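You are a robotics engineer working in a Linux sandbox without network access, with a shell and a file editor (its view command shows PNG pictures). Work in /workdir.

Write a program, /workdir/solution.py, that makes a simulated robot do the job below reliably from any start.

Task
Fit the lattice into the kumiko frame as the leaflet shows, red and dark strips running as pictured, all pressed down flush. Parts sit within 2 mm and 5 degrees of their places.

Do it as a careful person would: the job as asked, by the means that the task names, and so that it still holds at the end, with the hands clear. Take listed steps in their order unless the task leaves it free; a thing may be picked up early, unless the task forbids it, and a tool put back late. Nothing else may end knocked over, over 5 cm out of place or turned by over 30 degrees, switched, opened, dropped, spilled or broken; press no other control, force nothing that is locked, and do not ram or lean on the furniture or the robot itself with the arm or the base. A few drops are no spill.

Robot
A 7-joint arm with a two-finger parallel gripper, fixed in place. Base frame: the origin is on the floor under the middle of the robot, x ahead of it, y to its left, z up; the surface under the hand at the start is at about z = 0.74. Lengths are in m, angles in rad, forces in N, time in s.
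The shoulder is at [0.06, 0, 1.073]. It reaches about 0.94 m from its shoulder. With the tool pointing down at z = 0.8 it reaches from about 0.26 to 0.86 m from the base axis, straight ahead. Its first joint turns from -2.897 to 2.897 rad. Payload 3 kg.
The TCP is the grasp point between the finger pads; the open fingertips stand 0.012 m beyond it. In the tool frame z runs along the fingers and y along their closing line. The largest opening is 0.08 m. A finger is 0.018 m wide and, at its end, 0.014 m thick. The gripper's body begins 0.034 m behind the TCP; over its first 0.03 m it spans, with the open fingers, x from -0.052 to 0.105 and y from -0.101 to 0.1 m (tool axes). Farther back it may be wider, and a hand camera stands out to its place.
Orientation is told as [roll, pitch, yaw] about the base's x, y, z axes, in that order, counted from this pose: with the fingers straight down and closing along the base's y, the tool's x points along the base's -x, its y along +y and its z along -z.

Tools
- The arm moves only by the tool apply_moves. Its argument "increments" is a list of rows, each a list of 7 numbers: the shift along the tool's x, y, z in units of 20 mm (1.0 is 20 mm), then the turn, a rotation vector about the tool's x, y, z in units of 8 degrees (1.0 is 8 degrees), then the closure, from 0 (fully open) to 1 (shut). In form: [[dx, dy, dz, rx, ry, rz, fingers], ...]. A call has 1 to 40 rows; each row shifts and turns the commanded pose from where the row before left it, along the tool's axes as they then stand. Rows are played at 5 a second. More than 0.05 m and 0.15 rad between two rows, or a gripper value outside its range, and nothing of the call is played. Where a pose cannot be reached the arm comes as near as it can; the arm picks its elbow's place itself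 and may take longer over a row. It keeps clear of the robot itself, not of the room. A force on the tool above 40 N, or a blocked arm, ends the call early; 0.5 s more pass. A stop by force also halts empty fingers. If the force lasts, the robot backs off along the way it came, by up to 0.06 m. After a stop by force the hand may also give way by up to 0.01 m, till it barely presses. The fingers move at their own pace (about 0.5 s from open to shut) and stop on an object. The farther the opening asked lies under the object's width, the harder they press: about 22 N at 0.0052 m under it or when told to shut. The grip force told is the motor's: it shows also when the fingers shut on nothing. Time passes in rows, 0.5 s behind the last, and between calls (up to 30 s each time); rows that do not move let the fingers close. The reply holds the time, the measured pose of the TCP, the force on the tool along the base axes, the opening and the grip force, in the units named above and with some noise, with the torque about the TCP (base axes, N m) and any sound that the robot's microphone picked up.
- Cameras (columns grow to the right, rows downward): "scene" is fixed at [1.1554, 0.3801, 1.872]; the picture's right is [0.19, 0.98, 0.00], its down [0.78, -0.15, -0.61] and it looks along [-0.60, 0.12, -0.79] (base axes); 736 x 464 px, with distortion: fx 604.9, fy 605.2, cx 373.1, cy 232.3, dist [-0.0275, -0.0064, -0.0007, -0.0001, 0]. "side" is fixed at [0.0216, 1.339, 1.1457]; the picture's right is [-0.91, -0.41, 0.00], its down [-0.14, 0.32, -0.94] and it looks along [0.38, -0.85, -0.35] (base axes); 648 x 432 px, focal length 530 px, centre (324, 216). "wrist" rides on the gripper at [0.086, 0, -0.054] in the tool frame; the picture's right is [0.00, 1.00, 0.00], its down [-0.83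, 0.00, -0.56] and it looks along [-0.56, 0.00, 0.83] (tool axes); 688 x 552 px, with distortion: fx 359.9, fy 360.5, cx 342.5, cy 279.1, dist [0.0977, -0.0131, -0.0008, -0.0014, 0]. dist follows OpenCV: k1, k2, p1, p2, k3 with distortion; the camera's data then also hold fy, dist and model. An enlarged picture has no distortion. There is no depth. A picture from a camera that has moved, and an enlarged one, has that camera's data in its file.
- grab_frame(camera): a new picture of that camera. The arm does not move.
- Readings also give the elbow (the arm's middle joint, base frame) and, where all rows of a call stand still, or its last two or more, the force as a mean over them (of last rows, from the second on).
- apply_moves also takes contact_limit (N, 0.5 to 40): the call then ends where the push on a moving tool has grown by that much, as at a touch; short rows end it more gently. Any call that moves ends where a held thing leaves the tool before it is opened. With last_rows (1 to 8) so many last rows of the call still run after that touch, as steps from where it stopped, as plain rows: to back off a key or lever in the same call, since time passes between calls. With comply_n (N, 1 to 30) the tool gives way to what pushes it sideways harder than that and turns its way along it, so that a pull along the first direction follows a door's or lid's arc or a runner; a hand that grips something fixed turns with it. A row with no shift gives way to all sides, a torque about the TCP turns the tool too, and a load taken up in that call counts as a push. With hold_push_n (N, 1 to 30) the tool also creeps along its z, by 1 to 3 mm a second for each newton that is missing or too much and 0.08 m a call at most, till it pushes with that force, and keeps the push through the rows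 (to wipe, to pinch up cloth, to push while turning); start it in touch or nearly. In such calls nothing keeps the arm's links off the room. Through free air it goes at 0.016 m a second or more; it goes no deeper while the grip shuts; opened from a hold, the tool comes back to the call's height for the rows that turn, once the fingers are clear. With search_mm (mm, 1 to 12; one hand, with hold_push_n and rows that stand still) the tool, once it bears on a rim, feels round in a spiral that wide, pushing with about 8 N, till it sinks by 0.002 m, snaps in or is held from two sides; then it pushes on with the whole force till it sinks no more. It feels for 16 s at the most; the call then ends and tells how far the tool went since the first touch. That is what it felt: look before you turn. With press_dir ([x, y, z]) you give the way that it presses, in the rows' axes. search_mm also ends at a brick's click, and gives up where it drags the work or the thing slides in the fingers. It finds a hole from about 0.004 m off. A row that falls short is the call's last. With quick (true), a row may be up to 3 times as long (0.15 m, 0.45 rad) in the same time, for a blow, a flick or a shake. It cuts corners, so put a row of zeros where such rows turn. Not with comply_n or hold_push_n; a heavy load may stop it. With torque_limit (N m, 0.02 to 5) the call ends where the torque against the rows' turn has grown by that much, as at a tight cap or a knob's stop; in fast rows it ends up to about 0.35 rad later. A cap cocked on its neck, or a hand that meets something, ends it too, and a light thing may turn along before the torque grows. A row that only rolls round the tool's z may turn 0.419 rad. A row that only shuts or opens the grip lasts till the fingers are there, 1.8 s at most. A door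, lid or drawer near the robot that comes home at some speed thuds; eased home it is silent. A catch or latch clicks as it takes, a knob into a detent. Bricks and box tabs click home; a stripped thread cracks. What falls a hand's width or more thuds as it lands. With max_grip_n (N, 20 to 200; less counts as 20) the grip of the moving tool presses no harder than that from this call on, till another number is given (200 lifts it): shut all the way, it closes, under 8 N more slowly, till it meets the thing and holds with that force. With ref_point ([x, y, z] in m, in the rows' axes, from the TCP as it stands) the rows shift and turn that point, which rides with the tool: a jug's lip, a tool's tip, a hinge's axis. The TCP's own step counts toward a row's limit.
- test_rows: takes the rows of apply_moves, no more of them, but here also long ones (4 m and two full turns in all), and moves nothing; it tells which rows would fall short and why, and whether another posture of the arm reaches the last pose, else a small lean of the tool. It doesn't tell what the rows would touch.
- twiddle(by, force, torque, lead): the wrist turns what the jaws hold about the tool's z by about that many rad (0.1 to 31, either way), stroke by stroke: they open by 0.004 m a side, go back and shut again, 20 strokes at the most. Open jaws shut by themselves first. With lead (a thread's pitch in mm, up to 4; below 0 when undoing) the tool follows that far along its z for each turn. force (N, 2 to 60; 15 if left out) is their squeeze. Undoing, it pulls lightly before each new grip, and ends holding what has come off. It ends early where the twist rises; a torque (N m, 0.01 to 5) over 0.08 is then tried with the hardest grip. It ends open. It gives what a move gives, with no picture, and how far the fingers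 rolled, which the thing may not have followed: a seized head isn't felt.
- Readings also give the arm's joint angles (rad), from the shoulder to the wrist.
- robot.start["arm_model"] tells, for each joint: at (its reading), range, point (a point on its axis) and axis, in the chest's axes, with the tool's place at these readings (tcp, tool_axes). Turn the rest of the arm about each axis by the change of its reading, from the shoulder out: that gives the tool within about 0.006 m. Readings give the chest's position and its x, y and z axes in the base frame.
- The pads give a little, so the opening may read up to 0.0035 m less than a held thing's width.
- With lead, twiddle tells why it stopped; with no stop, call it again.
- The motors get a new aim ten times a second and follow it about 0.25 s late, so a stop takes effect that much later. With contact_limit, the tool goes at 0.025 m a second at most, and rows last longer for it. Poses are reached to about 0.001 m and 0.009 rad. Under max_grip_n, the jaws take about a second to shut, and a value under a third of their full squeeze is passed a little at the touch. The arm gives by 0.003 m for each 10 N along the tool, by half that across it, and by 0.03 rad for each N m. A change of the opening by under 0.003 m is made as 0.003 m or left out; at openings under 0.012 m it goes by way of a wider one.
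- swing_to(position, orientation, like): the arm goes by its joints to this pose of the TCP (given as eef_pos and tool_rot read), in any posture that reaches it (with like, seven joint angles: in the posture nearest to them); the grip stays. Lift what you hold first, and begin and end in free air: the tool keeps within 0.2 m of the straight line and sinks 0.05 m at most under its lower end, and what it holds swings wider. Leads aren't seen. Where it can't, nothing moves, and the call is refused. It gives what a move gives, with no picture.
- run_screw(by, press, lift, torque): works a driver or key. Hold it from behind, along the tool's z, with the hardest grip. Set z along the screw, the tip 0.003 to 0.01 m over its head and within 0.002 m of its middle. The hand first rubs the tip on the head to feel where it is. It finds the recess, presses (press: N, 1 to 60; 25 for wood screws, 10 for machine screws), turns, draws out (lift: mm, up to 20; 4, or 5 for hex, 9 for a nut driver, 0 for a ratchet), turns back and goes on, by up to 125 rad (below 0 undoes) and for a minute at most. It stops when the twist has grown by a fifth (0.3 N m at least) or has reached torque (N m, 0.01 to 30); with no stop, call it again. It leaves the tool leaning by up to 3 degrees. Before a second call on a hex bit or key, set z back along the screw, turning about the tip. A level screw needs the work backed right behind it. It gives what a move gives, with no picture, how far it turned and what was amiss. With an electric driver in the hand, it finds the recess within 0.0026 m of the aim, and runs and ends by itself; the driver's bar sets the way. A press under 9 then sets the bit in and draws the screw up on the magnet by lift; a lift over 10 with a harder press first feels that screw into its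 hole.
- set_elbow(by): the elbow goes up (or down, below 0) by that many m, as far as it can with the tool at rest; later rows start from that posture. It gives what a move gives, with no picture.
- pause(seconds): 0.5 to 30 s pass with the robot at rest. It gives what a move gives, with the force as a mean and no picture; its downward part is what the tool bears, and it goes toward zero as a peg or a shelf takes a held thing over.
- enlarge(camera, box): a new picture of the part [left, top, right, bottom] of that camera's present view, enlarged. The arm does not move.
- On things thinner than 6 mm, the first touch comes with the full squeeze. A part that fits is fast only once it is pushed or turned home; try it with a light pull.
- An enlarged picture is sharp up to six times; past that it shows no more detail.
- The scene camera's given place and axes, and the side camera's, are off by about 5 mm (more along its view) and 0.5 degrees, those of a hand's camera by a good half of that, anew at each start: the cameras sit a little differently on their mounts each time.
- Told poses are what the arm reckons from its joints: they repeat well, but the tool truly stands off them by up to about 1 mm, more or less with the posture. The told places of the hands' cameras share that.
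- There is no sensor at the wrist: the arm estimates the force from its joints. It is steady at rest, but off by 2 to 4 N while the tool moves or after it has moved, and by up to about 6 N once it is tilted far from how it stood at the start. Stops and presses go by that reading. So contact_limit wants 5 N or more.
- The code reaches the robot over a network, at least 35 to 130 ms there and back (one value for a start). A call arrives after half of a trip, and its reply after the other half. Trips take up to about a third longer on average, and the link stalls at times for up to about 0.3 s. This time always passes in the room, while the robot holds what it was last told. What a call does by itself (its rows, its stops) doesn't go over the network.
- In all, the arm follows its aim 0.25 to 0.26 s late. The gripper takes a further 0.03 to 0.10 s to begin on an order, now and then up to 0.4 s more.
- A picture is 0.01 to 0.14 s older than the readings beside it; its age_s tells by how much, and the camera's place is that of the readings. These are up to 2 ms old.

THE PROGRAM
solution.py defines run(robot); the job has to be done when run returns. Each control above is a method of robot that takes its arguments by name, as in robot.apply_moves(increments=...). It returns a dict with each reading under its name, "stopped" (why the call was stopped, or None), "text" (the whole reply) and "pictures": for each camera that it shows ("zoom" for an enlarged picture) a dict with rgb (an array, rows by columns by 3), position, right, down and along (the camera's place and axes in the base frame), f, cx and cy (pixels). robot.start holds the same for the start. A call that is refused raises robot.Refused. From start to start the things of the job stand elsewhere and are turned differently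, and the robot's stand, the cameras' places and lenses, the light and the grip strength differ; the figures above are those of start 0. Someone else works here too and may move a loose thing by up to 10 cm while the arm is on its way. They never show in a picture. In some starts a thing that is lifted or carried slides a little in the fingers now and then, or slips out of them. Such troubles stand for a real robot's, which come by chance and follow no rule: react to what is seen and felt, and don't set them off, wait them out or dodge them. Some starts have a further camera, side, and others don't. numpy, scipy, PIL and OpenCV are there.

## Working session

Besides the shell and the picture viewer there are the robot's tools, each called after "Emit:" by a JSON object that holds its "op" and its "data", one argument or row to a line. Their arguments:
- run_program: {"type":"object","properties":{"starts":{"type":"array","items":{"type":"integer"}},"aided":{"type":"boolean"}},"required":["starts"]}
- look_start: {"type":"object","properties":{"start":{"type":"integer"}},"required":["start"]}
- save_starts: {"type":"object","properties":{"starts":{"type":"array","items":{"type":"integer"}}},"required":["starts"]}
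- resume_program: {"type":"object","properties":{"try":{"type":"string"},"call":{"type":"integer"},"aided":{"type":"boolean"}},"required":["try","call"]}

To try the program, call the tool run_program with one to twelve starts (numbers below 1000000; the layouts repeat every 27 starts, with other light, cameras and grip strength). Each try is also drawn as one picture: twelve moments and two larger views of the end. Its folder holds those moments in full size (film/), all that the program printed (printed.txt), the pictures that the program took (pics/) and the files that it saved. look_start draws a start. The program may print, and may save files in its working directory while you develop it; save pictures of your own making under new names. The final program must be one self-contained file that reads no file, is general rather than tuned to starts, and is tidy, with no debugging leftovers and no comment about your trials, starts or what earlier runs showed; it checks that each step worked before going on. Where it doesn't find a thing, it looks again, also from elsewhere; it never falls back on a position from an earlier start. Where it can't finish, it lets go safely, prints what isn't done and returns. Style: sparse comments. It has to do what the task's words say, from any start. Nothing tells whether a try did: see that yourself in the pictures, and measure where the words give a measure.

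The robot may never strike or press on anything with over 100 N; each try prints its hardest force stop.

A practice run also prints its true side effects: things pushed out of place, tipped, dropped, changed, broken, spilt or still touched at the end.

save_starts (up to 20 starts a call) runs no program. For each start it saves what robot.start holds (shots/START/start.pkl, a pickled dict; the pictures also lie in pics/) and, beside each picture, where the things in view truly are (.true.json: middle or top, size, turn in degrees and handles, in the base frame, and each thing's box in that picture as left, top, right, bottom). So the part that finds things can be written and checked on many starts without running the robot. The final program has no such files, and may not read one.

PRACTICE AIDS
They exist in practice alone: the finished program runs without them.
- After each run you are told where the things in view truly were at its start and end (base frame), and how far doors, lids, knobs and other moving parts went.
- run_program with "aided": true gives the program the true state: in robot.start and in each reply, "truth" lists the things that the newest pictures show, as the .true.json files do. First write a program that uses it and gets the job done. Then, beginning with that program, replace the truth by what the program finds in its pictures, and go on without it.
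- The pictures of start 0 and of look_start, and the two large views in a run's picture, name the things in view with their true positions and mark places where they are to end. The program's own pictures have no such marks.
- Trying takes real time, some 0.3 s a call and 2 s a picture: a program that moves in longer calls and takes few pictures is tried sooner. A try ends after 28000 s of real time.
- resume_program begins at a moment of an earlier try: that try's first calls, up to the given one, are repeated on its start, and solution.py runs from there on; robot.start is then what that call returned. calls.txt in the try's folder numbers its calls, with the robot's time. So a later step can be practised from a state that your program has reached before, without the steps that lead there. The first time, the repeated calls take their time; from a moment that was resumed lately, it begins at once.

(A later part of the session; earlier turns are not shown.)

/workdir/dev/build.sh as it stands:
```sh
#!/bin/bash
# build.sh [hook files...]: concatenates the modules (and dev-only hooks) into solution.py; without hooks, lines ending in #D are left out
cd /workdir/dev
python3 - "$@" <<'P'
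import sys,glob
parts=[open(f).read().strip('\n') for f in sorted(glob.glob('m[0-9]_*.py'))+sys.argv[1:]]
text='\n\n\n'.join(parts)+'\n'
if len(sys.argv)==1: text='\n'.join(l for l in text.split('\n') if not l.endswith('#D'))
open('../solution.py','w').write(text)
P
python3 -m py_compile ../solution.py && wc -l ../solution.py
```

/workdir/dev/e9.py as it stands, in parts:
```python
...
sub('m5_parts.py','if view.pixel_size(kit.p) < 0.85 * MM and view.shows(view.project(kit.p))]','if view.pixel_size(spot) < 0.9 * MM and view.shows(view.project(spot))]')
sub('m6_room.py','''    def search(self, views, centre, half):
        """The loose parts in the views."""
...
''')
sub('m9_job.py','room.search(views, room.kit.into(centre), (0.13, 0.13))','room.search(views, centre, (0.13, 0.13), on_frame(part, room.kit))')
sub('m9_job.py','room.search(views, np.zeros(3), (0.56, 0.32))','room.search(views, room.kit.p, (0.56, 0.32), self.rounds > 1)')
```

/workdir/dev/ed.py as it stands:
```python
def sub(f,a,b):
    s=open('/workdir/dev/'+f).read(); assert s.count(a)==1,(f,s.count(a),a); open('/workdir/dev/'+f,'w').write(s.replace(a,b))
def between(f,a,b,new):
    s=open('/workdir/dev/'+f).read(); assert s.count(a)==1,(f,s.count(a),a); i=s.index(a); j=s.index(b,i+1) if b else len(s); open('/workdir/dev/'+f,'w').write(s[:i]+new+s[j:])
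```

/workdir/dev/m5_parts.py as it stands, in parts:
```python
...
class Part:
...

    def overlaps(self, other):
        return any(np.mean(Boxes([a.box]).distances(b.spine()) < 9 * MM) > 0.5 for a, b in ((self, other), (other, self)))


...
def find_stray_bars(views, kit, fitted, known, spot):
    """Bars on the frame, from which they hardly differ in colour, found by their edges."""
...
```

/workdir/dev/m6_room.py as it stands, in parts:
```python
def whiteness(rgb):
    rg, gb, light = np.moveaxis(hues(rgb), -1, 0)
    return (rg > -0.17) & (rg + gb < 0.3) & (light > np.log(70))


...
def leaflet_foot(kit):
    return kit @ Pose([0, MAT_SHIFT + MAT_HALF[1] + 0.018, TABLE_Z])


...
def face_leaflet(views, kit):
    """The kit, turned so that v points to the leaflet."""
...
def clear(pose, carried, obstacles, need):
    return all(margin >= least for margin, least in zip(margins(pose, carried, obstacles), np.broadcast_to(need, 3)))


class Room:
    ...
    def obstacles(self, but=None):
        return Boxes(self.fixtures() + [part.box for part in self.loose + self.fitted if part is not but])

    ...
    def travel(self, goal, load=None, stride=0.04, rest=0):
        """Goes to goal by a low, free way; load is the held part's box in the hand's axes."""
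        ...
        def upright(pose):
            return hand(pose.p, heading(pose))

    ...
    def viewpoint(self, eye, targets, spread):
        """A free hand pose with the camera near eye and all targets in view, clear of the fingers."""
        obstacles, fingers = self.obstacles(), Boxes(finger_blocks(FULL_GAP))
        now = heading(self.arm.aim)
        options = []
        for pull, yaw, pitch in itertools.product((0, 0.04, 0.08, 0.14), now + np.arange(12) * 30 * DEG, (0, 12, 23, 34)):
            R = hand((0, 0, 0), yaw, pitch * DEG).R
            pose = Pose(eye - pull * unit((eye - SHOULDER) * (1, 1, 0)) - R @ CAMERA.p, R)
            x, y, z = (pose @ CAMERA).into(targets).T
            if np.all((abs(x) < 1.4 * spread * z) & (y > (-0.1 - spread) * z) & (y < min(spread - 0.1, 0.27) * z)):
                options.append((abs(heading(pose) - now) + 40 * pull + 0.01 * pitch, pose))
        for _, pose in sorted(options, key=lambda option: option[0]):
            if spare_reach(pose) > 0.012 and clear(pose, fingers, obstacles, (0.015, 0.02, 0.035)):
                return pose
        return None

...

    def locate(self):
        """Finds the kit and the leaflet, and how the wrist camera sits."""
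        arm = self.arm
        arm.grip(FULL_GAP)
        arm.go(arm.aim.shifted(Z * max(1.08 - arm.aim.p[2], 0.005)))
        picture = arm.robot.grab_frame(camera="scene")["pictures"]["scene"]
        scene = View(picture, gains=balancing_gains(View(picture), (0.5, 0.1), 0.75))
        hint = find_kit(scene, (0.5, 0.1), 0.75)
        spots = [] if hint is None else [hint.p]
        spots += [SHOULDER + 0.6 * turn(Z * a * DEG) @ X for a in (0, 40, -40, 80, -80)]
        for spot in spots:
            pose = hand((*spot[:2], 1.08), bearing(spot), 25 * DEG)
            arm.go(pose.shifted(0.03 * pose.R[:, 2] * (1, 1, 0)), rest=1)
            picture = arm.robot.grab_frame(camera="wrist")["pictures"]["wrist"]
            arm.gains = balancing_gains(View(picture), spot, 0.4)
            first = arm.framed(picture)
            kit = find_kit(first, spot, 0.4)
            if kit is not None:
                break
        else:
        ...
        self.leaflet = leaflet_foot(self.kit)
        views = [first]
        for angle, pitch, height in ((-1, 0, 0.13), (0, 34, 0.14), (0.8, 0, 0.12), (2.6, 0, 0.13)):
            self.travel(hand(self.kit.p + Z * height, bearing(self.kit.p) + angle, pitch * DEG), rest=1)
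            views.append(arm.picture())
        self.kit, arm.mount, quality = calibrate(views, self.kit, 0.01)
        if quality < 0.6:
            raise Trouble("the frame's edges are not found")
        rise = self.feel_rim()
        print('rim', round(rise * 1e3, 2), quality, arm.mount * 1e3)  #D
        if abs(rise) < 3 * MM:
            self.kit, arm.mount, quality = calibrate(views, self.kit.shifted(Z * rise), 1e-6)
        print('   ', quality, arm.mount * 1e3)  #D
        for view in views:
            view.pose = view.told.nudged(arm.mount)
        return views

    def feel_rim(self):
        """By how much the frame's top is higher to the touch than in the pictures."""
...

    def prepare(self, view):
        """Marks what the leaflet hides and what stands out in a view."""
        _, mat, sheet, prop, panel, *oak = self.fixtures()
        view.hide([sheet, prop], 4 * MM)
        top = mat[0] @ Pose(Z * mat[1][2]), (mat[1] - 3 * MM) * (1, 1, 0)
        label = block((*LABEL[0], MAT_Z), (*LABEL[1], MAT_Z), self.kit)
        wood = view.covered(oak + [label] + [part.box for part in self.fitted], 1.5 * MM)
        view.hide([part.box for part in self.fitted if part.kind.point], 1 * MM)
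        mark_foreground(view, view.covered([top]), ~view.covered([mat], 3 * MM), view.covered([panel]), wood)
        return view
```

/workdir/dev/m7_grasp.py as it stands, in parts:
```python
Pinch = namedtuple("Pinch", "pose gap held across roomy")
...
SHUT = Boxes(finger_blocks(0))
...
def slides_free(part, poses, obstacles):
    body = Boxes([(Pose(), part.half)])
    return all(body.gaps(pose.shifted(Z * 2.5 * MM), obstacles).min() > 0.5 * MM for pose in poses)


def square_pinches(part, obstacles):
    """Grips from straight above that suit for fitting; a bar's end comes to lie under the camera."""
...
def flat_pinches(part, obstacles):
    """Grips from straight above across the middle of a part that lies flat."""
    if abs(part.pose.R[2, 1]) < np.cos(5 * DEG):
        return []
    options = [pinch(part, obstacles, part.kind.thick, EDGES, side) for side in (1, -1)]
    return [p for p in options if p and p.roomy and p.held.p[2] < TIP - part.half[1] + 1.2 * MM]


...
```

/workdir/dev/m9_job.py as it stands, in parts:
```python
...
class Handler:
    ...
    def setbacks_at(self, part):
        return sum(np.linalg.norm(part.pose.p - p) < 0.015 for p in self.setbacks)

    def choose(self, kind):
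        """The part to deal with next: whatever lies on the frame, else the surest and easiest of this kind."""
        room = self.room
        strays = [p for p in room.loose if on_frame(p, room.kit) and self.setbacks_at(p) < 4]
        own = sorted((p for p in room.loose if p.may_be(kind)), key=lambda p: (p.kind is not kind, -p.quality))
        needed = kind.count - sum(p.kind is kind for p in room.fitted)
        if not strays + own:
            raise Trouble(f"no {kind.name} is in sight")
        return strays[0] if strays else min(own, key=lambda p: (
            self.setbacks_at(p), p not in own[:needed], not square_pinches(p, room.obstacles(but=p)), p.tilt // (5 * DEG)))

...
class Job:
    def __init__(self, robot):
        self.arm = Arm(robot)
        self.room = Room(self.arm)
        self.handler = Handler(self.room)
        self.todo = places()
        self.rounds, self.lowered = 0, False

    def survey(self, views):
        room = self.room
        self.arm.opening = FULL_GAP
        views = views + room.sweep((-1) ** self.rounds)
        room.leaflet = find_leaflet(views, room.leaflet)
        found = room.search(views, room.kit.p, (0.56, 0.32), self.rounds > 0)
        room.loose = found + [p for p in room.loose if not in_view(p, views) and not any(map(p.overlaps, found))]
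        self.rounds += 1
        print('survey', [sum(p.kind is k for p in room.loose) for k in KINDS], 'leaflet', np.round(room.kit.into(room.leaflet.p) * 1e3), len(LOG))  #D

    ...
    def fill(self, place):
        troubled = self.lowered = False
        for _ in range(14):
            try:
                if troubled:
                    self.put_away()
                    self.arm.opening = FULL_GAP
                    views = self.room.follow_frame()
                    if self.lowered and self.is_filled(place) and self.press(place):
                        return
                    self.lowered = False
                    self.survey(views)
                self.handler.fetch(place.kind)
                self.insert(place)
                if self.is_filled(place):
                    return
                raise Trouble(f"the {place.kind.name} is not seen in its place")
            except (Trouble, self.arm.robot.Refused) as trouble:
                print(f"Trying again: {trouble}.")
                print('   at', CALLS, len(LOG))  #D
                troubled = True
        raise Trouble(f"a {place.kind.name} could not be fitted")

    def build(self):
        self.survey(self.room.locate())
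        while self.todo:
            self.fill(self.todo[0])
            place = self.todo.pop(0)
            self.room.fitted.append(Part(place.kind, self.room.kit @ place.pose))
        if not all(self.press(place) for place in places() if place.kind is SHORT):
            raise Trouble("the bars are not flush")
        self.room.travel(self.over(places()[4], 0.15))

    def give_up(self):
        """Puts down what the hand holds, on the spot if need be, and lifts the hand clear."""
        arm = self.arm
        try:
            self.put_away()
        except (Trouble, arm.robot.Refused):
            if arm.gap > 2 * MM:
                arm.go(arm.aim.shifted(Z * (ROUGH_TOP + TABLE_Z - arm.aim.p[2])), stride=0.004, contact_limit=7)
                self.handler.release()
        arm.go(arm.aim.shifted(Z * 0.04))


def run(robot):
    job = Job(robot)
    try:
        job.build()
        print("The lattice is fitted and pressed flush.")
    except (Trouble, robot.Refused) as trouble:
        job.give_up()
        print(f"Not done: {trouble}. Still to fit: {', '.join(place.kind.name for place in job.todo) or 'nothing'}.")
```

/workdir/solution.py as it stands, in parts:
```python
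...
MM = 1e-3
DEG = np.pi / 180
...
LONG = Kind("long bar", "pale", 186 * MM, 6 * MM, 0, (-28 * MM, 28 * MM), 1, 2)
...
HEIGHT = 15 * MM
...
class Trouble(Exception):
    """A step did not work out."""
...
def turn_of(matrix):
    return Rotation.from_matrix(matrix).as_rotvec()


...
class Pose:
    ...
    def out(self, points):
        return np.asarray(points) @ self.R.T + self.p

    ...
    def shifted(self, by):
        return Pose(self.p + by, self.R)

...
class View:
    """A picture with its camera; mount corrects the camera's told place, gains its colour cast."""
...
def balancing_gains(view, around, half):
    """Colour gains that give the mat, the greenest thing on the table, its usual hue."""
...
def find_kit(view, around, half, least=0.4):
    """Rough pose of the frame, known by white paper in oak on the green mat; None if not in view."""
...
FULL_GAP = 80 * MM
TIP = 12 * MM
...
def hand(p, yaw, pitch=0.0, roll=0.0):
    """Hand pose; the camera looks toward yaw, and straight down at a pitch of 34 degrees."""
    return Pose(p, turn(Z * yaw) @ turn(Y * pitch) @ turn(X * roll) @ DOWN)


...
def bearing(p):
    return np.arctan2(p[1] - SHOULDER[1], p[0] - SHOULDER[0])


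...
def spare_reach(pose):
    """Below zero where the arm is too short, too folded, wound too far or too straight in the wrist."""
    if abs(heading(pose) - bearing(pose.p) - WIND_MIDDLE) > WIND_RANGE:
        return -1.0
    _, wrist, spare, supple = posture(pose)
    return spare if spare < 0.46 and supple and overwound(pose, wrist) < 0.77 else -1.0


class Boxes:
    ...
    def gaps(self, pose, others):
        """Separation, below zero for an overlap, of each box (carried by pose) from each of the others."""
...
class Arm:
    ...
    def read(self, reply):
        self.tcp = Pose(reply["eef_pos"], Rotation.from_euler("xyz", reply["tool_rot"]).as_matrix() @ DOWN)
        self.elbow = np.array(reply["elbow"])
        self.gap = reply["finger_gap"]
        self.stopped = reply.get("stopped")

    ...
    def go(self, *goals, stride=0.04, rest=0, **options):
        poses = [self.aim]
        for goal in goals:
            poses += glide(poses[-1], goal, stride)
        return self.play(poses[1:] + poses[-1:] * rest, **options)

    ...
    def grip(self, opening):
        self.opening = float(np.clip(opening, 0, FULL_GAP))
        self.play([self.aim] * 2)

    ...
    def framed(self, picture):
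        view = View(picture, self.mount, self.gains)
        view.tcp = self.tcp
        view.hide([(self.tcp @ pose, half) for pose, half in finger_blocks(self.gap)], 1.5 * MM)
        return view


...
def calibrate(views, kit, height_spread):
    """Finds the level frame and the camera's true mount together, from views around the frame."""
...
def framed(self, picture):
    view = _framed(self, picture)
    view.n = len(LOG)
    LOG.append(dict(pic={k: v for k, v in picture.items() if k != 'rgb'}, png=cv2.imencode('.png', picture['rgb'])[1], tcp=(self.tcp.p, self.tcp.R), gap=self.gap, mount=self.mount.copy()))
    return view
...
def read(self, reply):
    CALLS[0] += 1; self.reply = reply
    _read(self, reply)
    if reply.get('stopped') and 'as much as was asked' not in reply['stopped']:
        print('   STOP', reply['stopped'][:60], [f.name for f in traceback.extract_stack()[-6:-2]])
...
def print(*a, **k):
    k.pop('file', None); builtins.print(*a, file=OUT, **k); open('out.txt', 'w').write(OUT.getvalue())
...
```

View /tmp/a.png

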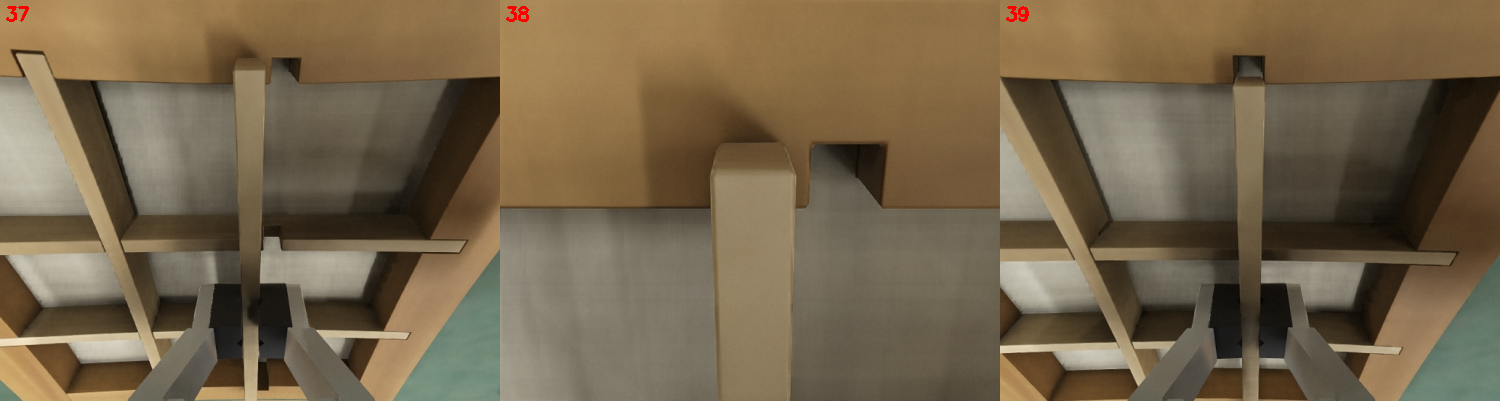

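```bash
cd /workdir/dev; python3 - <<'P'
from ed import *
sub('m6_room.py','''    def locate(self):
        """Finds the kit and the leaflet, and how the wrist camera sits."""
        arm = self.arm
        arm.grip(FULL_GAP)
        arm.go(arm.aim.shifted(Z * max(1.08 - arm.aim.p[2], 0.005)))
        picture = arm.robot.grab_frame(camera="scene")["pictures"]["scene"]
        scene = View(picture, gains=balancing_gains(View(picture), (0.5, 0.1), 0.75))
        hint = find_kit(scene, (0.5, 0.1), 0.75)
''','''    def spot_kit(self):
        """Finds the kit roughly, from high above; returns the wrist view that shows it."""
        arm = self.arm
        arm.grip(FULL_GAP)
        arm.go(arm.aim.shifted(Z * max(LOOKOUT_Z - arm.aim.p[2], 0.005)))
        picture = arm.robot.grab_frame(camera="scene")["pictures"]["scene"]
        scene = View(picture, gains=balancing_gains(View(picture), *WORK_AREA))
        hint = find_kit(scene, *WORK_AREA)
''')
between('m6_room.py','            pose = hand((*spot[:2], 1.08)','        rise = self.feel_rim()','''            pose = hand((*spot[:2], LOOKOUT_Z), bearing(spot), 25 * DEG)
            arm.go(pose.shifted(0.03 * pose.R[:, 2] * (1, 1, 0)), rest=1)
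            picture = arm.robot.grab_frame(camera="wrist")["pictures"]["wrist"]
            arm.gains = balancing_gains(View(picture), spot, 0.4)
            view = arm.framed(picture)
            kit = find_kit(view, spot, 0.4)
            if kit is not None:
                self.kit = face_leaflet([scene, view], kit)
                self.leaflet = leaflet_foot(self.kit)
                return view
        raise Trouble("the frame is not in view")

    def locate(self, swing):
        """Finds the kit exactly, and how the wrist camera sits; swing turns the views round the frame."""
        arm, views = self.arm, [self.spot_kit()]
        for angle, pitch, height in ((-1, 0, 0.13), (0, 34, 0.14), (0.8, 0, 0.12), (2.6, 0, 0.13)):
            self.travel(hand(self.kit.p + Z * height, bearing(self.kit.p) + angle + swing, pitch * DEG), rest=1)
            views.append(arm.picture())
        kit, mount, quality = calibrate(views, self.kit, 0.01)
        if quality < 0.6:
            raise Trouble("the frame's edges are not found")
        self.kit, arm.mount = kit, mount
''')
sub('m6_room.py','''def whiteness(rgb):''','''WORK_AREA = (0.5, 0.1), 0.75
LOOKOUT_Z = 1.08


def whiteness(rgb):''')
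sub('m9_job.py','''        self.rounds, self.lowered = 0, False
''','''        self.rounds, self.lowered = 0, False
        self.faults = (Trouble, robot.Refused, np.linalg.LinAlgError)

    def begin(self):
        for swing in (0, 0.3, -0.3):
            try:
                return self.survey(self.room.locate(swing))
            except self.faults as trouble:
                print(f"Looking again: {trouble}.")
        raise Trouble("the kit is not found")
''')
sub('m9_job.py','        self.survey(self.room.locate())\n','        self.begin()\n')
sub('m9_job.py','except (Trouble, self.arm.robot.Refused) as trouble:','except self.faults as trouble:')
sub('m9_job.py','except (Trouble, arm.robot.Refused):','except self.faults:')
sub('m9_job.py','except (Trouble, robot.Refused) as trouble:','except Exception as trouble:')
P
sed -i 's/self.survey(self.room.locate())/self.begin()/' h_*.py; ./build.sh; python3 -m pyflakes ../solution.py 2>&1 | head; awk 'length>130{c++} length>120{d++} END{print c,d}' ../solution.py; grep -n "#" ../solution.py; awk 'length>125{print FILENAME":"FNR": "$0}' m[0-9]_*.py | grep -v "#D$"; python3 - <<'P'
import re,collections,ast
s=open('/workdir/solution.py').read();t=ast.parse(s)
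w=collections.Counter(re.findall(r'\w+',s))
for n in ast.walk(t):
    if isinstance(n,(ast.FunctionDef,ast.ClassDef)) and w[n.name]<2 and not n.name.startswith('__'): print('unused',n.name)
    if isinstance(n,ast.Name) and isinstance(n.ctx,ast.Store) and w[n.id]<2: print('unused var',n.id)
    if isinstance(n,ast.FunctionDef):
        st={x.id for x in ast.walk(n) if isinstance(x,ast.Name) and isinstance(x.ctx,ast.Store)}|{a.arg for a in n.args.args}
        ld={x.id for x in ast.walk(n) if isinstance(x,ast.Name) and isinstance(x.ctx,ast.Load)}
        if st-ld-{'_','self'}: print(n.name,st-ld-{'_','self'})
P
```

```text
2026 ../solution.py
python3.13: No module named pyflakes
8 37
1141:        lowest = 0.03 + (0.35 * load[1][0] if load else 0)  # a part may swing down in the fingers
m5_parts.py:20:             segments += [(x * X + s * b * Y + 0.1 * c * top, x * X + s * b * Y + 0.9 * c * top, s * Y, s * Y) for s in (-1, 1)]
m5_parts.py:322:         outer, inner = (view.covered([(pose @ Pose(side * half * Z), (half + m) * (1, 1, 0))]) for m in (1.2 * MM, -1.2 * MM))
m5_parts.py:376:             score = np.sqrt(np.prod([support(views, picked(tips, side * tips.at[:, 0] > 0), pose, shifts) for side in (-1, 1)], 0))
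m6_room.py:103:         at_start, at_goal = (np.array(list(margins(end, carried, obstacles))) - np.array([0.5, 1, 3]) * MM for end in (arm.aim, goal))
m6_room.py:121:             return all(spare_reach(pose) > reach for pose in poses) and all(clear(pose, carried, obstacles, need) for pose in poses)
m6_room.py:268:                                                   and abs(part.pose.R[:, 0] @ done.pose.R[:, 0]) > 0.99 for done in self.fitted)]
m8_hold.py:31:         shifts = plane_grid(Pose(R=tcp.R), (slid + np.arange(-2.2, 2.3, 0.2)) * MM, np.arange(-2.4, 2.5, 0.2) * MM).reshape(-1, 3)
m8_hold.py:39:         pose, counts = fit_body(sights, tcp @ guess.pose, [0.0005, 0.0005, 0.0001, 0.015, 0.005, 0.002], np.array([0.5, 0.4, 0.4]) * MM)
m9_job.py:34:             same = [p for p in found if p.kind.colour == part.kind.colour and Boxes([part.box]).distances(p.pose.p[None]) < 0.04]
m9_job.py:119:         spots = sorted((room.kit @ level((u, v, MAT_Z + rise), yaw) for u, v, yaw in grid), key=lambda s: distance(s @ roll, now))
m9_job.py:133:                 grips = square_pinches(Part(held.kind, spot), obstacles) if upright else flat_pinches(Part(held.kind, spot @ roll), obstacles)
m9_job.py:134:                 if any(spare_reach(grip.pose) > 0.015 and clear(grip.pose, SHUT, obstacles, (-1, 0.01, 0.025)) for grip in grips):
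m9_job.py:180:                 if body.gaps(ledge, above_mat).min() > 0 and clear(goal.shifted(Z * 5 * MM), fingers, obstacles, (3 * MM, 5 * MM, margin)):
m9_job.py:301:             grips = sorted(square_pinches(part, obstacles) + flat_pinches(part, obstacles), key=lambda grip: winding(grip.pose))
m9_job.py:342:         pose = hand(self.room.kit.out(place.pose.out(X * along) * (1, 1, 0) + Z * (TIP + height)), (self.room.kit @ place.pose).yaw)
m9_job.py:343:         return min((pose, pose @ HALF_TURN), key=lambda option: abs(heading(option) - heading(self.arm.aim)) + (spare_reach(option) < 0) * 9)
m9_job.py:377:         seat = min((place.pose, place.pose @ HALF_TURN), key=lambda s: winding(self.room.kit @ s @ handler.held.pose.inverse()))
```

```bash
cd /workdir/dev; awk 'length>120 && length<=125{print FILENAME":"FNR": "$0}' m[0-9]_*.py | grep -v "#D$"
```

```text
m4_fit.py:155:                 segments.append(((OPENING_HALF + 0.7 * MM) * out + wall, (end - 0.7 * MM) * out + wall, -side * along, Z))
m4_fit.py:183:     kit, counts = fit_body(sights, kit, [0.002, 0.002, 0.001, 0.003, 0.003, 0.01], np.array([2.5, 1.8, 1, 0.7, 0.5]) * MM)
m5_parts.py:15:             segments += [(s + side * c * Z, e + side * c * Z, normal, side * Z) for s, e in zip(stops[::2], stops[1::2])]
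m5_parts.py:58:         return any(np.mean(Boxes([a.box]).distances(b.spine()) < 9 * MM) > 0.5 for a, b in ((self, other), (other, self)))
m5_parts.py:197:     pose, counts = fit_body(sights, pose, [0.008, 0.005, 0.005, 0.3, 0.1, 0.1], np.array([7, 5, 3.5, 2.5, 1.5, 1.2]) * MM)
m5_parts.py:251:     options = [(floor[10:-10].max(), 0), (floor_level(spine[10:-10]).mean(), 0), (heights.flat[best], slopes.flat[best])]
m5_parts.py:285:     if abs(sag.mean()) < 3.5 * MM and np.ptp(sag) < 4.5 * MM and np.linalg.norm(turn_of(flat.R.T @ part.pose.R)) < 12 * DEG:
m5_parts.py:319:     """Long edges near the frame that none of the known boxes explains: (middle, way), as seen against the frame's top."""
m5_parts.py:348:     for side, (roll, wide, high) in itertools.product((-1, 1), ((0, LONG.thick, HEIGHT), (90 * DEG, HEIGHT, LONG.thick))):
m6_room.py:144:         for pull, yaw, pitch in itertools.product((0, 0.04, 0.08, 0.14), now + np.arange(12) * 30 * DEG, (0, 12, 23, 34)):
m6_room.py:207:         spot = min((self.kit.out([side * 0.093, 0, TIP]) for side in (-1, 1)), key=lambda p: np.linalg.norm(p - SHOULDER))
m6_room.py:265:             bars = find_stray_bars(views, self.kit, self.fitted, [mat, *frame, *(part.box for part in self.fitted)], centre)
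m7_grasp.py:30:     for roomy, spare, rise in itertools.product((True, False), (10 * MM, 5 * MM), np.array([0, 0.8, 1.6, 2.6, 4, 5.5]) * MM):
m7_grasp.py:38:             return None if turns and not slides_free(part, swept, obstacles) else Pinch(raised, gap, held, across, roomy)
m8_hold.py:35:             score = np.prod([support(bare, edges, tcp @ rolled.pose, shifts) for edges in held_edges(rolled, camera)], 0)
m8_hold.py:52:     pose, counts = fit_body(sights, part.pose, [0.001, 0.001, 0.0003, 0.005, 0.005, 0.01], np.array([2, 1.3, 0.9, 0.7]) * MM)
m9_job.py:112:         """A place on the mat where the held part can be put and then be gripped squarely, and the hand's pose for it."""
m9_job.py:164:         """A pose, clear of the loose parts, in which a flat part balances on the mat's brink with its lower edge outward."""
m9_job.py:199:         """Edges the held flat part over the mat's brink till it tips between the fingers, and takes it again, upright."""
m9_job.py:287:             self.setbacks_at(p), p not in own[:needed], not square_pinches(p, room.obstacles(but=p)), p.tilt // (5 * DEG)))
```

```bash
cd /workdir/dev; cp ../solution.py /tmp/before.py; python3 - <<'P'
from ed import *
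def brk(f,key,at):
    """breaks the one long line holding key just before at, aligned with the innermost open bracket"""
    L=open(f).read().split('\n');idx=[i for i,l in enumerate(L) if key in l and len(l)>120 and not l.endswith('#D')]
    assert len(idx)==1,(f,key,idx);l=L[idx[0]];k=l.rindex(at);st=[]
    for j,c in enumerate(l[:k]):
        if c in '([': st.append(j)
        elif c in ')]': st.pop()
    L[idx[0]:idx[0]+1]=[l[:k].rstrip(),' '*(st[-1]+1)+l[k:]];open(f,'w').write('\n'.join(L))
for a in [('m4_fit.py','segments.append(((OPEN','-side * along'),('m4_fit.py','kit, counts = fit_body','np.array([2.5'),
 ('m5_parts.py','segments += [(s + side','for s, e in'),('m5_parts.py','segments += [(x * X','for s in'),('m5_parts.py','return any(np.mean','for a, b in'),
 ('m5_parts.py','pose, counts = fit_body','np.array([7'),('m5_parts.py','options = [(floor','(heights.flat'),('m5_parts.py','outer, inner =','for m in'),
 ('m5_parts.py','score = np.sqrt','for side in'),('m6_room.py','at_start, at_goal =','for end in'),('m6_room.py','spot = min(','key=lambda'),
 ('m8_hold.py','shifts = plane_grid','np.arange(-2.4'),('m8_hold.py','tcp @ guess.pose','np.array([0.5'),('m8_hold.py','score = np.prod','for edges in'),
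 ('m8_hold.py','sights, part.pose','np.array([2,'),('m9_job.py','same = [p for','and Boxes'),('m9_job.py','spots = sorted','key=lambda'),
 ('m9_job.py','grips = sorted(square','key=lambda'),('m9_job.py','seat = min(','key=lambda'),('m9_job.py','return min((pose','key=lambda')]: brk(*a)
sub('m5_parts.py','''    if abs(sag.mean()) < 3.5 * MM and np.ptp(sag) < 4.5 * MM and np.linalg.norm(turn_of(flat.R.T @ part.pose.R)) < 12 * DEG:''','''    askew = np.linalg.norm(turn_of(flat.R.T @ part.pose.R))
    if abs(sag.mean()) < 3.5 * MM and np.ptp(sag) < 4.5 * MM and askew < 12 * DEG:''')
sub('m5_parts.py','''Long edges near the frame that none of the known boxes explains: (middle, way), as seen against the frame's top.''','''Long edges near the frame that no known box explains: (middle, way), as seen against the frame's top.''')
sub('m5_parts.py','''    for side, (roll, wide, high) in itertools.product((-1, 1), ((0, LONG.thick, HEIGHT), (90 * DEG, HEIGHT, LONG.thick))):''','''    stances = (0, LONG.thick, HEIGHT), (90 * DEG, HEIGHT, LONG.thick)
    for side, (roll, wide, high) in itertools.product((-1, 1), stances):''')
sub('m6_room.py','''            return all(spare_reach(pose) > reach for pose in poses) and all(clear(pose, carried, obstacles, need) for pose in poses)''','''            return (all(spare_reach(pose) > reach for pose in poses)
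                    and all(clear(pose, carried, obstacles, need) for pose in poses))''')
sub('m6_room.py','''        options = []
        for pull, yaw, pitch in itertools.product((0, 0.04, 0.08, 0.14), now + np.arange(12) * 30 * DEG, (0, 12, 23, 34)):''','''        options, yaws = [], now + np.arange(12) * 30 * DEG
        for pull, yaw, pitch in itertools.product((0, 0.04, 0.08, 0.14), yaws, (0, 12, 23, 34)):''')
between('m6_room.py','            bars = find_stray_bars(','    def prepare(','''            known = [mat, *frame, *(part.box for part in self.fitted)]
            bars = find_stray_bars(views, self.kit, self.fitted, known, centre)
            found = bars + [part for part in found if not any(map(part.overlaps, bars))]
        return [part for part in found if not any(map(part.coincides, self.fitted))]

''')
sub('m5_parts.py','''    def overlaps(self, other):''','''    def coincides(self, other):
        aligned = abs(self.pose.R[:, 0] @ other.pose.R[:, 0]) > 0.99
        return aligned and np.linalg.norm(self.pose.p - other.pose.p) < 3 * MM

    def overlaps(self, other):''')
sub('m7_grasp.py','''    for roomy, spare, rise in itertools.product((True, False), (10 * MM, 5 * MM), np.array([0, 0.8, 1.6, 2.6, 4, 5.5]) * MM):''','''    rises = np.array([0, 0.8, 1.6, 2.6, 4, 5.5]) * MM
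    for roomy, spare, rise in itertools.product((True, False), (10 * MM, 5 * MM), rises):''')
sub('m7_grasp.py','''            return None if turns and not slides_free(part, swept, obstacles) else Pinch(raised, gap, held, across, roomy)''','''            blocked = turns and not slides_free(part, swept, obstacles)
            return None if blocked else Pinch(raised, gap, held, across, roomy)''')
sub('m9_job.py',"A place on the mat where the held part can be put and then be gripped squarely, and the hand's pose for it.","A place on the mat where the held part can be put and then gripped squarely, with the hand's pose.")
sub('m9_job.py',"A pose, clear of the loose parts, in which a flat part balances on the mat's brink with its lower edge outward.","A pose clear of the loose parts in which a flat part lies on the mat's brink, its lower edge outward.")
sub('m9_job.py',"Edges the held flat part over the mat's brink till it tips between the fingers, and takes it again, upright.","Edges the held flat part over the mat's brink till it tips between the fingers, and takes it upright.")
sub('m9_job.py','''                grips = square_pinches(Part(held.kind, spot), obstacles) if upright else flat_pinches(Part(held.kind, spot @ roll), obstacles)
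                if any(spare_reach(grip.pose) > 0.015 and clear(grip.pose, SHUT, obstacles, (-1, 0.01, 0.025)) for grip in grips):
                    return Part(held.kind, spot @ roll), goal''','''                put = Part(held.kind, spot @ roll)
                for grip in square_pinches(Part(held.kind, spot), obstacles) if upright else flat_pinches(put, obstacles):
                    if spare_reach(grip.pose) > 0.015 and clear(grip.pose, SHUT, obstacles, (-1, 0.01, 0.025)):
                        return put, goal''')
sub('m9_job.py','''                for grip in square_pinches(Part(held.kind, spot), obstacles) if upright else flat_pinches(put, obstacles):
''','''                grips = square_pinches(Part(held.kind, spot), obstacles) if upright else flat_pinches(put, obstacles)
                for grip in grips:
''')
sub('m9_job.py','''                if body.gaps(ledge, above_mat).min() > 0 and clear(goal.shifted(Z * 5 * MM), fingers, obstacles, (3 * MM, 5 * MM, margin)):
                    return ledge''','''                if body.gaps(ledge, above_mat).min() <= 0:
                    continue
                if clear(goal.shifted(Z * 5 * MM), fingers, obstacles, (3 * MM, 5 * MM, margin)):
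                    return ledge''')
sub('m9_job.py','''        return strays[0] if strays else min(own, key=lambda p: (
            self.setbacks_at(p), p not in own[:needed], not square_pinches(p, room.obstacles(but=p)), p.tilt // (5 * DEG)))''','''
        def effort(part):
            awkward = not square_pinches(part, room.obstacles(but=part))
            return self.setbacks_at(part), part not in own[:needed], awkward, part.tilt // (5 * DEG)

        return strays[0] if strays else min(own, key=effort)''')
sub('m9_job.py','''        pose = hand(self.room.kit.out(place.pose.out(X * along) * (1, 1, 0) + Z * (TIP + height)), (self.room.kit @ place.pose).yaw)''','''        kit = self.room.kit
        pose = hand(kit.out(place.pose.out(X * along) * (1, 1, 0) + Z * (TIP + height)), (kit @ place.pose).yaw)''')
P
./build.sh; awk 'length>120{print FNR": "$0}' ../solution.py; sed -n '/^def run/,$p' ../solution.py; grep -n "DEBUG\|dbg\|LOG\b\|CALLS\|\.reply" ../solution.py; cp ../solution.py ../dev/final_v1.txt
```

```text
2064 ../solution.py
def run(robot):
    job = Job(robot)
    try:
        job.build()
        print("The lattice is fitted and pressed flush.")
    except Exception as trouble:
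        job.give_up()
        print(f"Not done: {trouble}. Still to fit: {', '.join(place.kind.name for place in job.todo) or 'nothing'}.")
```

```bash
cd /workdir; ls; cmp solution.py dev/final_v1.txt && echo same; wc -l solution.py; python3 -m py_compile solution.py && echo ok; python3 -m pyflakes solution.py 2>&1 | head
```

```text
__pycache__
dev
pics
runs
shots
solution.py
start0
same
2064 solution.py
ok
python3.13: No module named pyflakes
```

Emit:
{"op": "run_program", "data": {
  "starts": [135,137,138,140,142,143]
}}

```text
start 135: the program ran to its end; ended at 1117 s after 805 calls; force stops 0; side effects: none; picture: runs/038_start135/film.png
truly, at the start (base frame, m): long lattice bar middle [0.461, 0.338, 0.756], turned -45.0 degrees; short lattice bar middle [0.338, 0.792, 0.756], turned 139.0 degrees; long lattice bar middle [0.527, 0.329, 0.756], turned 133.0 degrees; short lattice bar middle [0.284, 0.67, 0.756], turned 46.0 degrees; red padauk strip middle [0.572, 0.373, 0.756], turned 46.0 degrees; dark walnut strip middle [0.12, 0.826, 0.756], turned -54.0 degrees; red padauk strip middle [0.489, 0.211, 0.747], turned 153.0 degrees; dark walnut strip middle [0.185, 0.566, 0.756], turned 152.0 degrees; red padauk strip middle [0.658, 0.311, 0.756], turned -42.0 degrees; dark walnut strip middle [0.074, 0.707, 0.756], turned -23.0 degrees; red padauk strip middle [0.668, 0.51, 0.756], turned 177.0 degrees; dark walnut strip middle [0.176, 0.675, 0.756], turned -168.0 degrees; red padauk strip middle [0.538, 0.472, 0.756], turned 106.0 degrees; dark walnut strip middle [0.119, 0.72, 0.756], turned 144.0 degrees; kumiko leaflet middle [0.186, 0.372, 0.873], turned 136.0 degrees
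truly, at the end (base frame, m): long lattice bar middle [0.384, 0.547, 0.759], turned -45.0 degrees; short lattice bar middle [0.384, 0.586, 0.759], turned 45.0 degrees; long lattice bar middle [0.423, 0.586, 0.759], turned 135.0 degrees; short lattice bar middle [0.423, 0.547, 0.759], turned 45.0 degrees; red padauk strip middle [0.324, 0.566, 0.759], turned -180.0 degrees; dark walnut strip middle [0.483, 0.566, 0.759], turned -90.0 degrees; red padauk strip middle [0.404, 0.645, 0.759], turned -90.0 degrees; dark walnut strip middle [0.404, 0.645, 0.759], turned -180.0 degrees; red padauk strip middle [0.404, 0.566, 0.759], turned 0.0 degrees; dark walnut strip middle [0.325, 0.566, 0.759], turned -90.0 degrees; red padauk strip middle [0.483, 0.567, 0.759], turned 180.0 degrees; dark walnut strip middle [0.404, 0.566, 0.759], turned 90.0 degrees; red padauk strip middle [0.404, 0.487, 0.759], turned 90.0 degrees; dark walnut strip middle [0.404, 0.487, 0.759], turned 180.0 degrees; oak kumiko frame middle [0.404, 0.566, 0.758], turned 135.0 degrees; kumiko kit board middle [0.396, 0.559, 0.748], turned 135.0 degrees
The lattice is fitted and pressed flush.

start 137: the program ran to its end; ended at 1384 s after 925 calls; force stops 0; side effects: none; picture: runs/038_start137/film.png
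truly, at the start (base frame, m): long lattice bar middle [0.639, 0.158, 0.756], turned 136.0 degrees; short lattice bar middle [0.187, 0.524, 0.75], turned 156.0 degrees; long lattice bar middle [0.597, 0.14, 0.756], turned 136.0 degrees; short lattice bar middle [0.239, 0.638, 0.756], turned -8.0 degrees; red padauk strip middle [0.561, 0.255, 0.756], turned -146.0 degrees; dark walnut strip middle [0.463, 0.649, 0.756], turned 14.0 degrees; red padauk strip middle [0.723, 0.158, 0.756], turned -110.0 degrees; dark walnut strip middle [0.607, 0.549, 0.756], turned -42.0 degrees; red padauk strip middle [0.691, 0.368, 0.756], turned 68.0 degrees; dark walnut strip middle [0.656, 0.477, 0.756], turned -46.0 degrees; red padauk strip middle [0.856, 0.322, 0.756], turned 9.0 degrees; dark walnut strip middle [0.345, 0.703, 0.756], turned 151.0 degrees; red padauk strip middle [0.75, 0.329, 0.756], turned -107.0 degrees; dark walnut strip middle [0.453, 0.721, 0.756], turned -94.0 degrees; kumiko leaflet middle [0.327, 0.23, 0.873], turned 134.0 degrees; oak kumiko frame middle [0.545, 0.424, 0.758], turned 135.0 degrees
truly, at the end (base frame, m): long lattice bar middle [0.526, 0.405, 0.759], turned 135.0 degrees; short lattice bar middle [0.526, 0.444, 0.759], turned -135.0 degrees; long lattice bar middle [0.565, 0.444, 0.759], turned 135.0 degrees; short lattice bar middle [0.565, 0.405, 0.759], turned -135.0 degrees; red padauk strip middle [0.546, 0.504, 0.759], turned 90.0 degrees; dark walnut strip middle [0.546, 0.425, 0.759], turned 90.0 degrees; red padauk strip middle [0.546, 0.346, 0.759], turned -90.0 degrees; dark walnut strip middle [0.467, 0.425, 0.759], turned -90.0 degrees; red padauk strip middle [0.546, 0.425, 0.759], turned 0.0 degrees; dark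 walnut strip middle [0.625, 0.425, 0.759], turned -90.0 degrees; red padauk strip middle [0.624, 0.425, 0.759], turned 0.0 degrees; dark walnut strip middle [0.546, 0.345, 0.759], turned 0.0 degrees; red padauk strip middle [0.467, 0.425, 0.759], turned 0.0 degrees; dark walnut strip middle [0.546, 0.504, 0.759], turned 0.0 degrees; oak kumiko frame middle [0.546, 0.425, 0.758], turned 135.0 degrees; kumiko kit board middle [0.538, 0.417, 0.748], turned 135.0 degrees
Trying again: the part did not touch the frame.
The lattice is fitted and pressed flush.

start 138: the program ran to its end; ended at 1194 s after 836 calls; force stops 1, the hardest at 40 N; side effects: none; picture: runs/038_start138/film.png
truly, at the start (base frame, m): long lattice bar middle [0.612, 0.084, 0.755], turned -136.0 degrees; short lattice bar middle [0.201, 0.51, 0.749], turned -28.0 degrees; long lattice bar middle [0.655, 0.216, 0.756], turned 143.0 degrees; short lattice bar middle [0.264, 0.57, 0.756], turned 116.0 degrees; red padauk strip middle [0.581, 0.176, 0.756], turned -30.0 degrees; dark walnut strip middle [0.424, 0.494, 0.756], turned 29.0 degrees; red padauk strip middle [0.723, 0.243, 0.756], turned -132.0 degrees; dark walnut strip middle [0.293, 0.67, 0.756], turned -82.0 degrees; red padauk strip middle [0.759, 0.105, 0.756], turned -86.0 degrees; dark walnut strip middle [0.341, 0.453, 0.756], turned -50.0 degrees; red padauk strip middle [0.851, 0.18, 0.756], turned 108.0 degrees; dark walnut strip middle [0.477, 0.66, 0.756], turned -82.0 degrees; red padauk strip middle [0.714, 0.373, 0.756], turned -143.0 degrees; dark walnut strip middle [0.373, 0.627, 0.756], turned -64.0 degrees; kumiko leaflet middle [0.347, 0.211, 0.873], turned 137.0 degrees
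truly, at the end (base frame, m): long lattice bar middle [0.525, 0.405, 0.759], turned -45.0 degrees; short lattice bar middle [0.525, 0.445, 0.759], turned -135.0 degrees; long lattice bar middle [0.564, 0.445, 0.759], turned 135.0 degrees; short lattice bar middle [0.565, 0.405, 0.759], turned 45.0 degrees; red padauk strip middle [0.624, 0.425, 0.759], turned 0.0 degrees; dark walnut strip middle [0.624, 0.425, 0.759], turned 90.0 degrees; red padauk strip middle [0.465, 0.425, 0.759], turned 0.0 degrees; dark walnut strip middle [0.545, 0.425, 0.759], turned -90.0 degrees; red padauk strip middle [0.545, 0.425, 0.759], turned 180.0 degrees; dark walnut strip middle [0.545, 0.504, 0.759], turned 0.0 degrees; red padauk strip middle [0.545, 0.504, 0.759], turned 90.0 degrees; dark walnut strip middle [0.545, 0.346, 0.759], turned 180.0 degrees; red padauk strip middle [0.545, 0.346, 0.759], turned -90.0 degrees; dark walnut strip middle [0.465, 0.425, 0.759], turned -90.0 degrees; oak kumiko frame middle [0.545, 0.425, 0.758], turned 135.0 degrees; kumiko kit board middle [0.538, 0.417, 0.748], turned 135.0 degrees
The lattice is fitted and pressed flush.

start 140: the program ran to its end; ended at 1049 s after 733 calls; force stops 0; side effects: none; picture: runs/038_start140/film.png
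truly, at the start (base frame, m): long lattice bar middle [0.837, 0.19, 0.756], turned -89.0 degrees; short lattice bar middle [0.837, -0.32, 0.756], turned -91.0 degrees; long lattice bar middle [0.88, 0.237, 0.756], turned -90.0 degrees; short lattice bar middle [0.795, -0.32, 0.756], turned -89.0 degrees; red padauk strip middle [0.708, 0.169, 0.756], turned -116.0 degrees; dark walnut strip middle [0.723, -0.237, 0.756], turned -46.0 degrees; red padauk strip middle [0.856, -0.058, 0.756], turned 79.0 degrees; dark walnut strip middle [0.727, -0.44, 0.756], turned 120.0 degrees; red padauk strip middle [0.58, 0.092, 0.756], turned 57.0 degrees; dark walnut strip middle [0.569, -0.089, 0.756], turned 22.0 degrees; red padauk strip middle [0.644, 0.195, 0.756], turned -149.0 degrees; dark walnut strip middle [0.737, -0.354, 0.756], turned -57.0 degrees; red padauk strip middle [0.674, 0.069, 0.756], turned -174.0 degrees; dark walnut strip middle [0.638, -0.346, 0.756], turned -175.0 degrees
truly, at the end (base frame, m): long lattice bar middle [0.688, -0.065, 0.759], turned -90.0 degrees; short lattice bar middle [0.716, -0.093, 0.759], turned 180.0 degrees; long lattice bar middle [0.744, -0.065, 0.759], turned -90.0 degrees; short lattice bar middle [0.716, -0.037, 0.759], turned 0.0 degrees; red padauk strip middle [0.772, -0.121, 0.759], turned 135.0 degrees; dark walnut strip middle [0.716, -0.065, 0.759], turned 45.0 degrees; red padauk strip middle [0.66, -0.122, 0.759], turned 45.0 degrees; dark walnut strip middle [0.772, -0.121, 0.759], turned -135.0 degrees; red padauk strip middle [0.772, -0.01, 0.759], turned 45.0 degrees; dark walnut strip middle [0.66, -0.009, 0.759], turned 45.0 degrees; red padauk strip middle [0.66, -0.009, 0.759], turned 135.0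 degrees; dark walnut strip middle [0.772, -0.009, 0.759], turned -45.0 degrees; red padauk strip middle [0.716, -0.065, 0.759], turned 135.0 degrees; dark walnut strip middle [0.66, -0.121, 0.759], turned 135.0 degrees; oak kumiko frame middle [0.716, -0.065, 0.758], turned -90.0 degrees; kumiko kit board middle [0.725, -0.065, 0.748], turned -90.0 degrees
The lattice is fitted and pressed flush.

start 142: the program ran to its end; ended at 1164 s after 818 calls; force stops 0; side effects: none; picture: runs/038_start142/film.png
truly, at the start (base frame, m): long lattice bar middle [0.665, 0.076, 0.756], turned 117.0 degrees; short lattice bar middle [0.278, 0.518, 0.756], turned 134.0 degrees; long lattice bar middle [0.668, 0.187, 0.756], turned 133.0 degrees; short lattice bar middle [0.308, 0.548, 0.756], turned 136.0 degrees; red padauk strip middle [0.416, 0.322, 0.756], turned -50.0 degrees; dark walnut strip middle [0.38, 0.742, 0.756], turned -94.0 degrees; red padauk strip middle [0.529, 0.256, 0.756], turned -57.0 degrees; dark walnut strip middle [0.448, 0.578, 0.756], turned 89.0 degrees; red padauk strip middle [0.81, 0.14, 0.756], turned 53.0 degrees; dark walnut strip middle [0.501, 0.703, 0.748], turned 77.0 degrees; red padauk strip middle [0.805, 0.245, 0.756], turned -115.0 degrees; dark walnut strip middle [0.416, 0.631, 0.756], turned -115.0 degrees; red padauk strip middle [0.709, 0.298, 0.756], turned -136.0 degrees; dark walnut strip middle [0.376, 0.522, 0.756], turned 141.0 degrees; kumiko leaflet middle [0.319, 0.24, 0.873], turned 134.0 degrees
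truly, at the end (base frame, m): long lattice bar middle [0.525, 0.404, 0.759], turned 135.0 degrees; short lattice bar middle [0.525, 0.444, 0.759], turned 45.0 degrees; long lattice bar middle [0.564, 0.444, 0.759], turned 135.0 degrees; short lattice bar middle [0.564, 0.405, 0.759], turned 45.0 degrees; red padauk strip middle [0.544, 0.504, 0.759], turned -89.0 degrees; dark walnut strip middle [0.623, 0.424, 0.759], turned -90.0 degrees; red padauk strip middle [0.623, 0.425, 0.759], turned -180.0 degrees; dark walnut strip middle [0.544, 0.424, 0.759], turned 90.0 degrees; red padauk strip middle [0.545, 0.345, 0.759], turned 90.0 degrees; dark walnut strip middle [0.544, 0.503, 0.759], turned 180.0 degrees; red padauk strip middle [0.465, 0.424, 0.759], turned 0.0 degrees; dark walnut strip middle [0.465, 0.424, 0.759], turned -90.0 degrees; red padauk strip middle [0.544, 0.424, 0.759], turned -180.0 degrees; dark walnut strip middle [0.545, 0.345, 0.759], turned 0.0 degrees; oak kumiko frame middle [0.544, 0.424, 0.758], turned 135.0 degrees; kumiko kit board middle [0.537, 0.417, 0.748], turned 135.0 degrees
The lattice is fitted and pressed flush.

start 143: the program ran to its end; ended at 1064 s after 751 calls; force stops 0; side effects: none; picture: runs/038_start143/film.png
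truly, at the start (base frame, m): long lattice bar middle [0.837, 0.14, 0.756], turned -89.0 degrees; short lattice bar middle [0.775, -0.335, 0.756], turned -17.0 degrees; long lattice bar middle [0.786, 0.166, 0.756], turned -99.0 degrees; short lattice bar middle [0.694, -0.486, 0.756], turned 173.0 degrees; red padauk strip middle [0.841, -0.095, 0.756], turned 103.0 degrees; dark walnut strip middle [0.677, -0.278, 0.756], turned -158.0 degrees; red padauk strip middle [0.701, 0.029, 0.756], turned -5.0 degrees; dark walnut strip middle [0.776, -0.41, 0.756], turned 74.0 degrees; red padauk strip middle [0.594, 0.057, 0.756], turned -115.0 degrees; dark walnut strip middle [0.574, -0.385, 0.756], turned -175.0 degrees; red padauk strip middle [0.702, 0.269, 0.756], turned -73.0 degrees; dark walnut strip middle [0.646, -0.447, 0.756], turned 16.0 degrees; red padauk strip middle [0.64, 0.13, 0.756], turned -88.0 degrees; dark walnut strip middle [0.657, -0.399, 0.756], turned 168.0 degrees; oak kumiko frame middle [0.715, -0.115, 0.758], turned -90.0 degrees; kumiko kit board middle [0.725, -0.115, 0.748], turned -90.0 degrees
truly, at the end (base frame, m): long lattice bar middle [0.688, -0.116, 0.759], turned -90.0 degrees; short lattice bar middle [0.716, -0.088, 0.759], turned 0.0 degrees; long lattice bar middle [0.744, -0.116, 0.759], turned -90.0 degrees; short lattice bar middle [0.716, -0.143, 0.759], turned 180.0 degrees; red padauk strip middle [0.66, -0.06, 0.759], turned -45.0 degrees; dark walnut strip middle [0.716, -0.116, 0.759], turned -135.0 degrees; red padauk strip middle [0.772, -0.06, 0.759], turned 45.0 degrees; dark walnut strip middle [0.66, -0.172, 0.759], turned -45.0 degrees; red padauk strip middle [0.716, -0.115, 0.759], turned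 135.0 degrees; dark walnut strip middle [0.66, -0.06, 0.759], turned -135.0 degrees; red padauk strip middle [0.66, -0.171, 0.759], turned -135.0 degrees; dark walnut strip middle [0.772, -0.172, 0.759], turned 45.0 degrees; red padauk strip middle [0.772, -0.172, 0.759], turned 135.0 degrees; dark walnut strip middle [0.772, -0.06, 0.759], turned 135.0 degrees; oak kumiko frame middle [0.716, -0.116, 0.758], turned -90.0 degrees; kumiko kit board middle [0.725, -0.115, 0.748], turned -90.0 degrees
Trying again: stopped on the way: stopped in row 5: the held thing left the tool; the commanded pose is now the measured one.
Trying again: stopped on the way: stopped in row 3: the held thing left the tool; the commanded pose is now the measured one.
The lattice is fitted and pressed flush.
```

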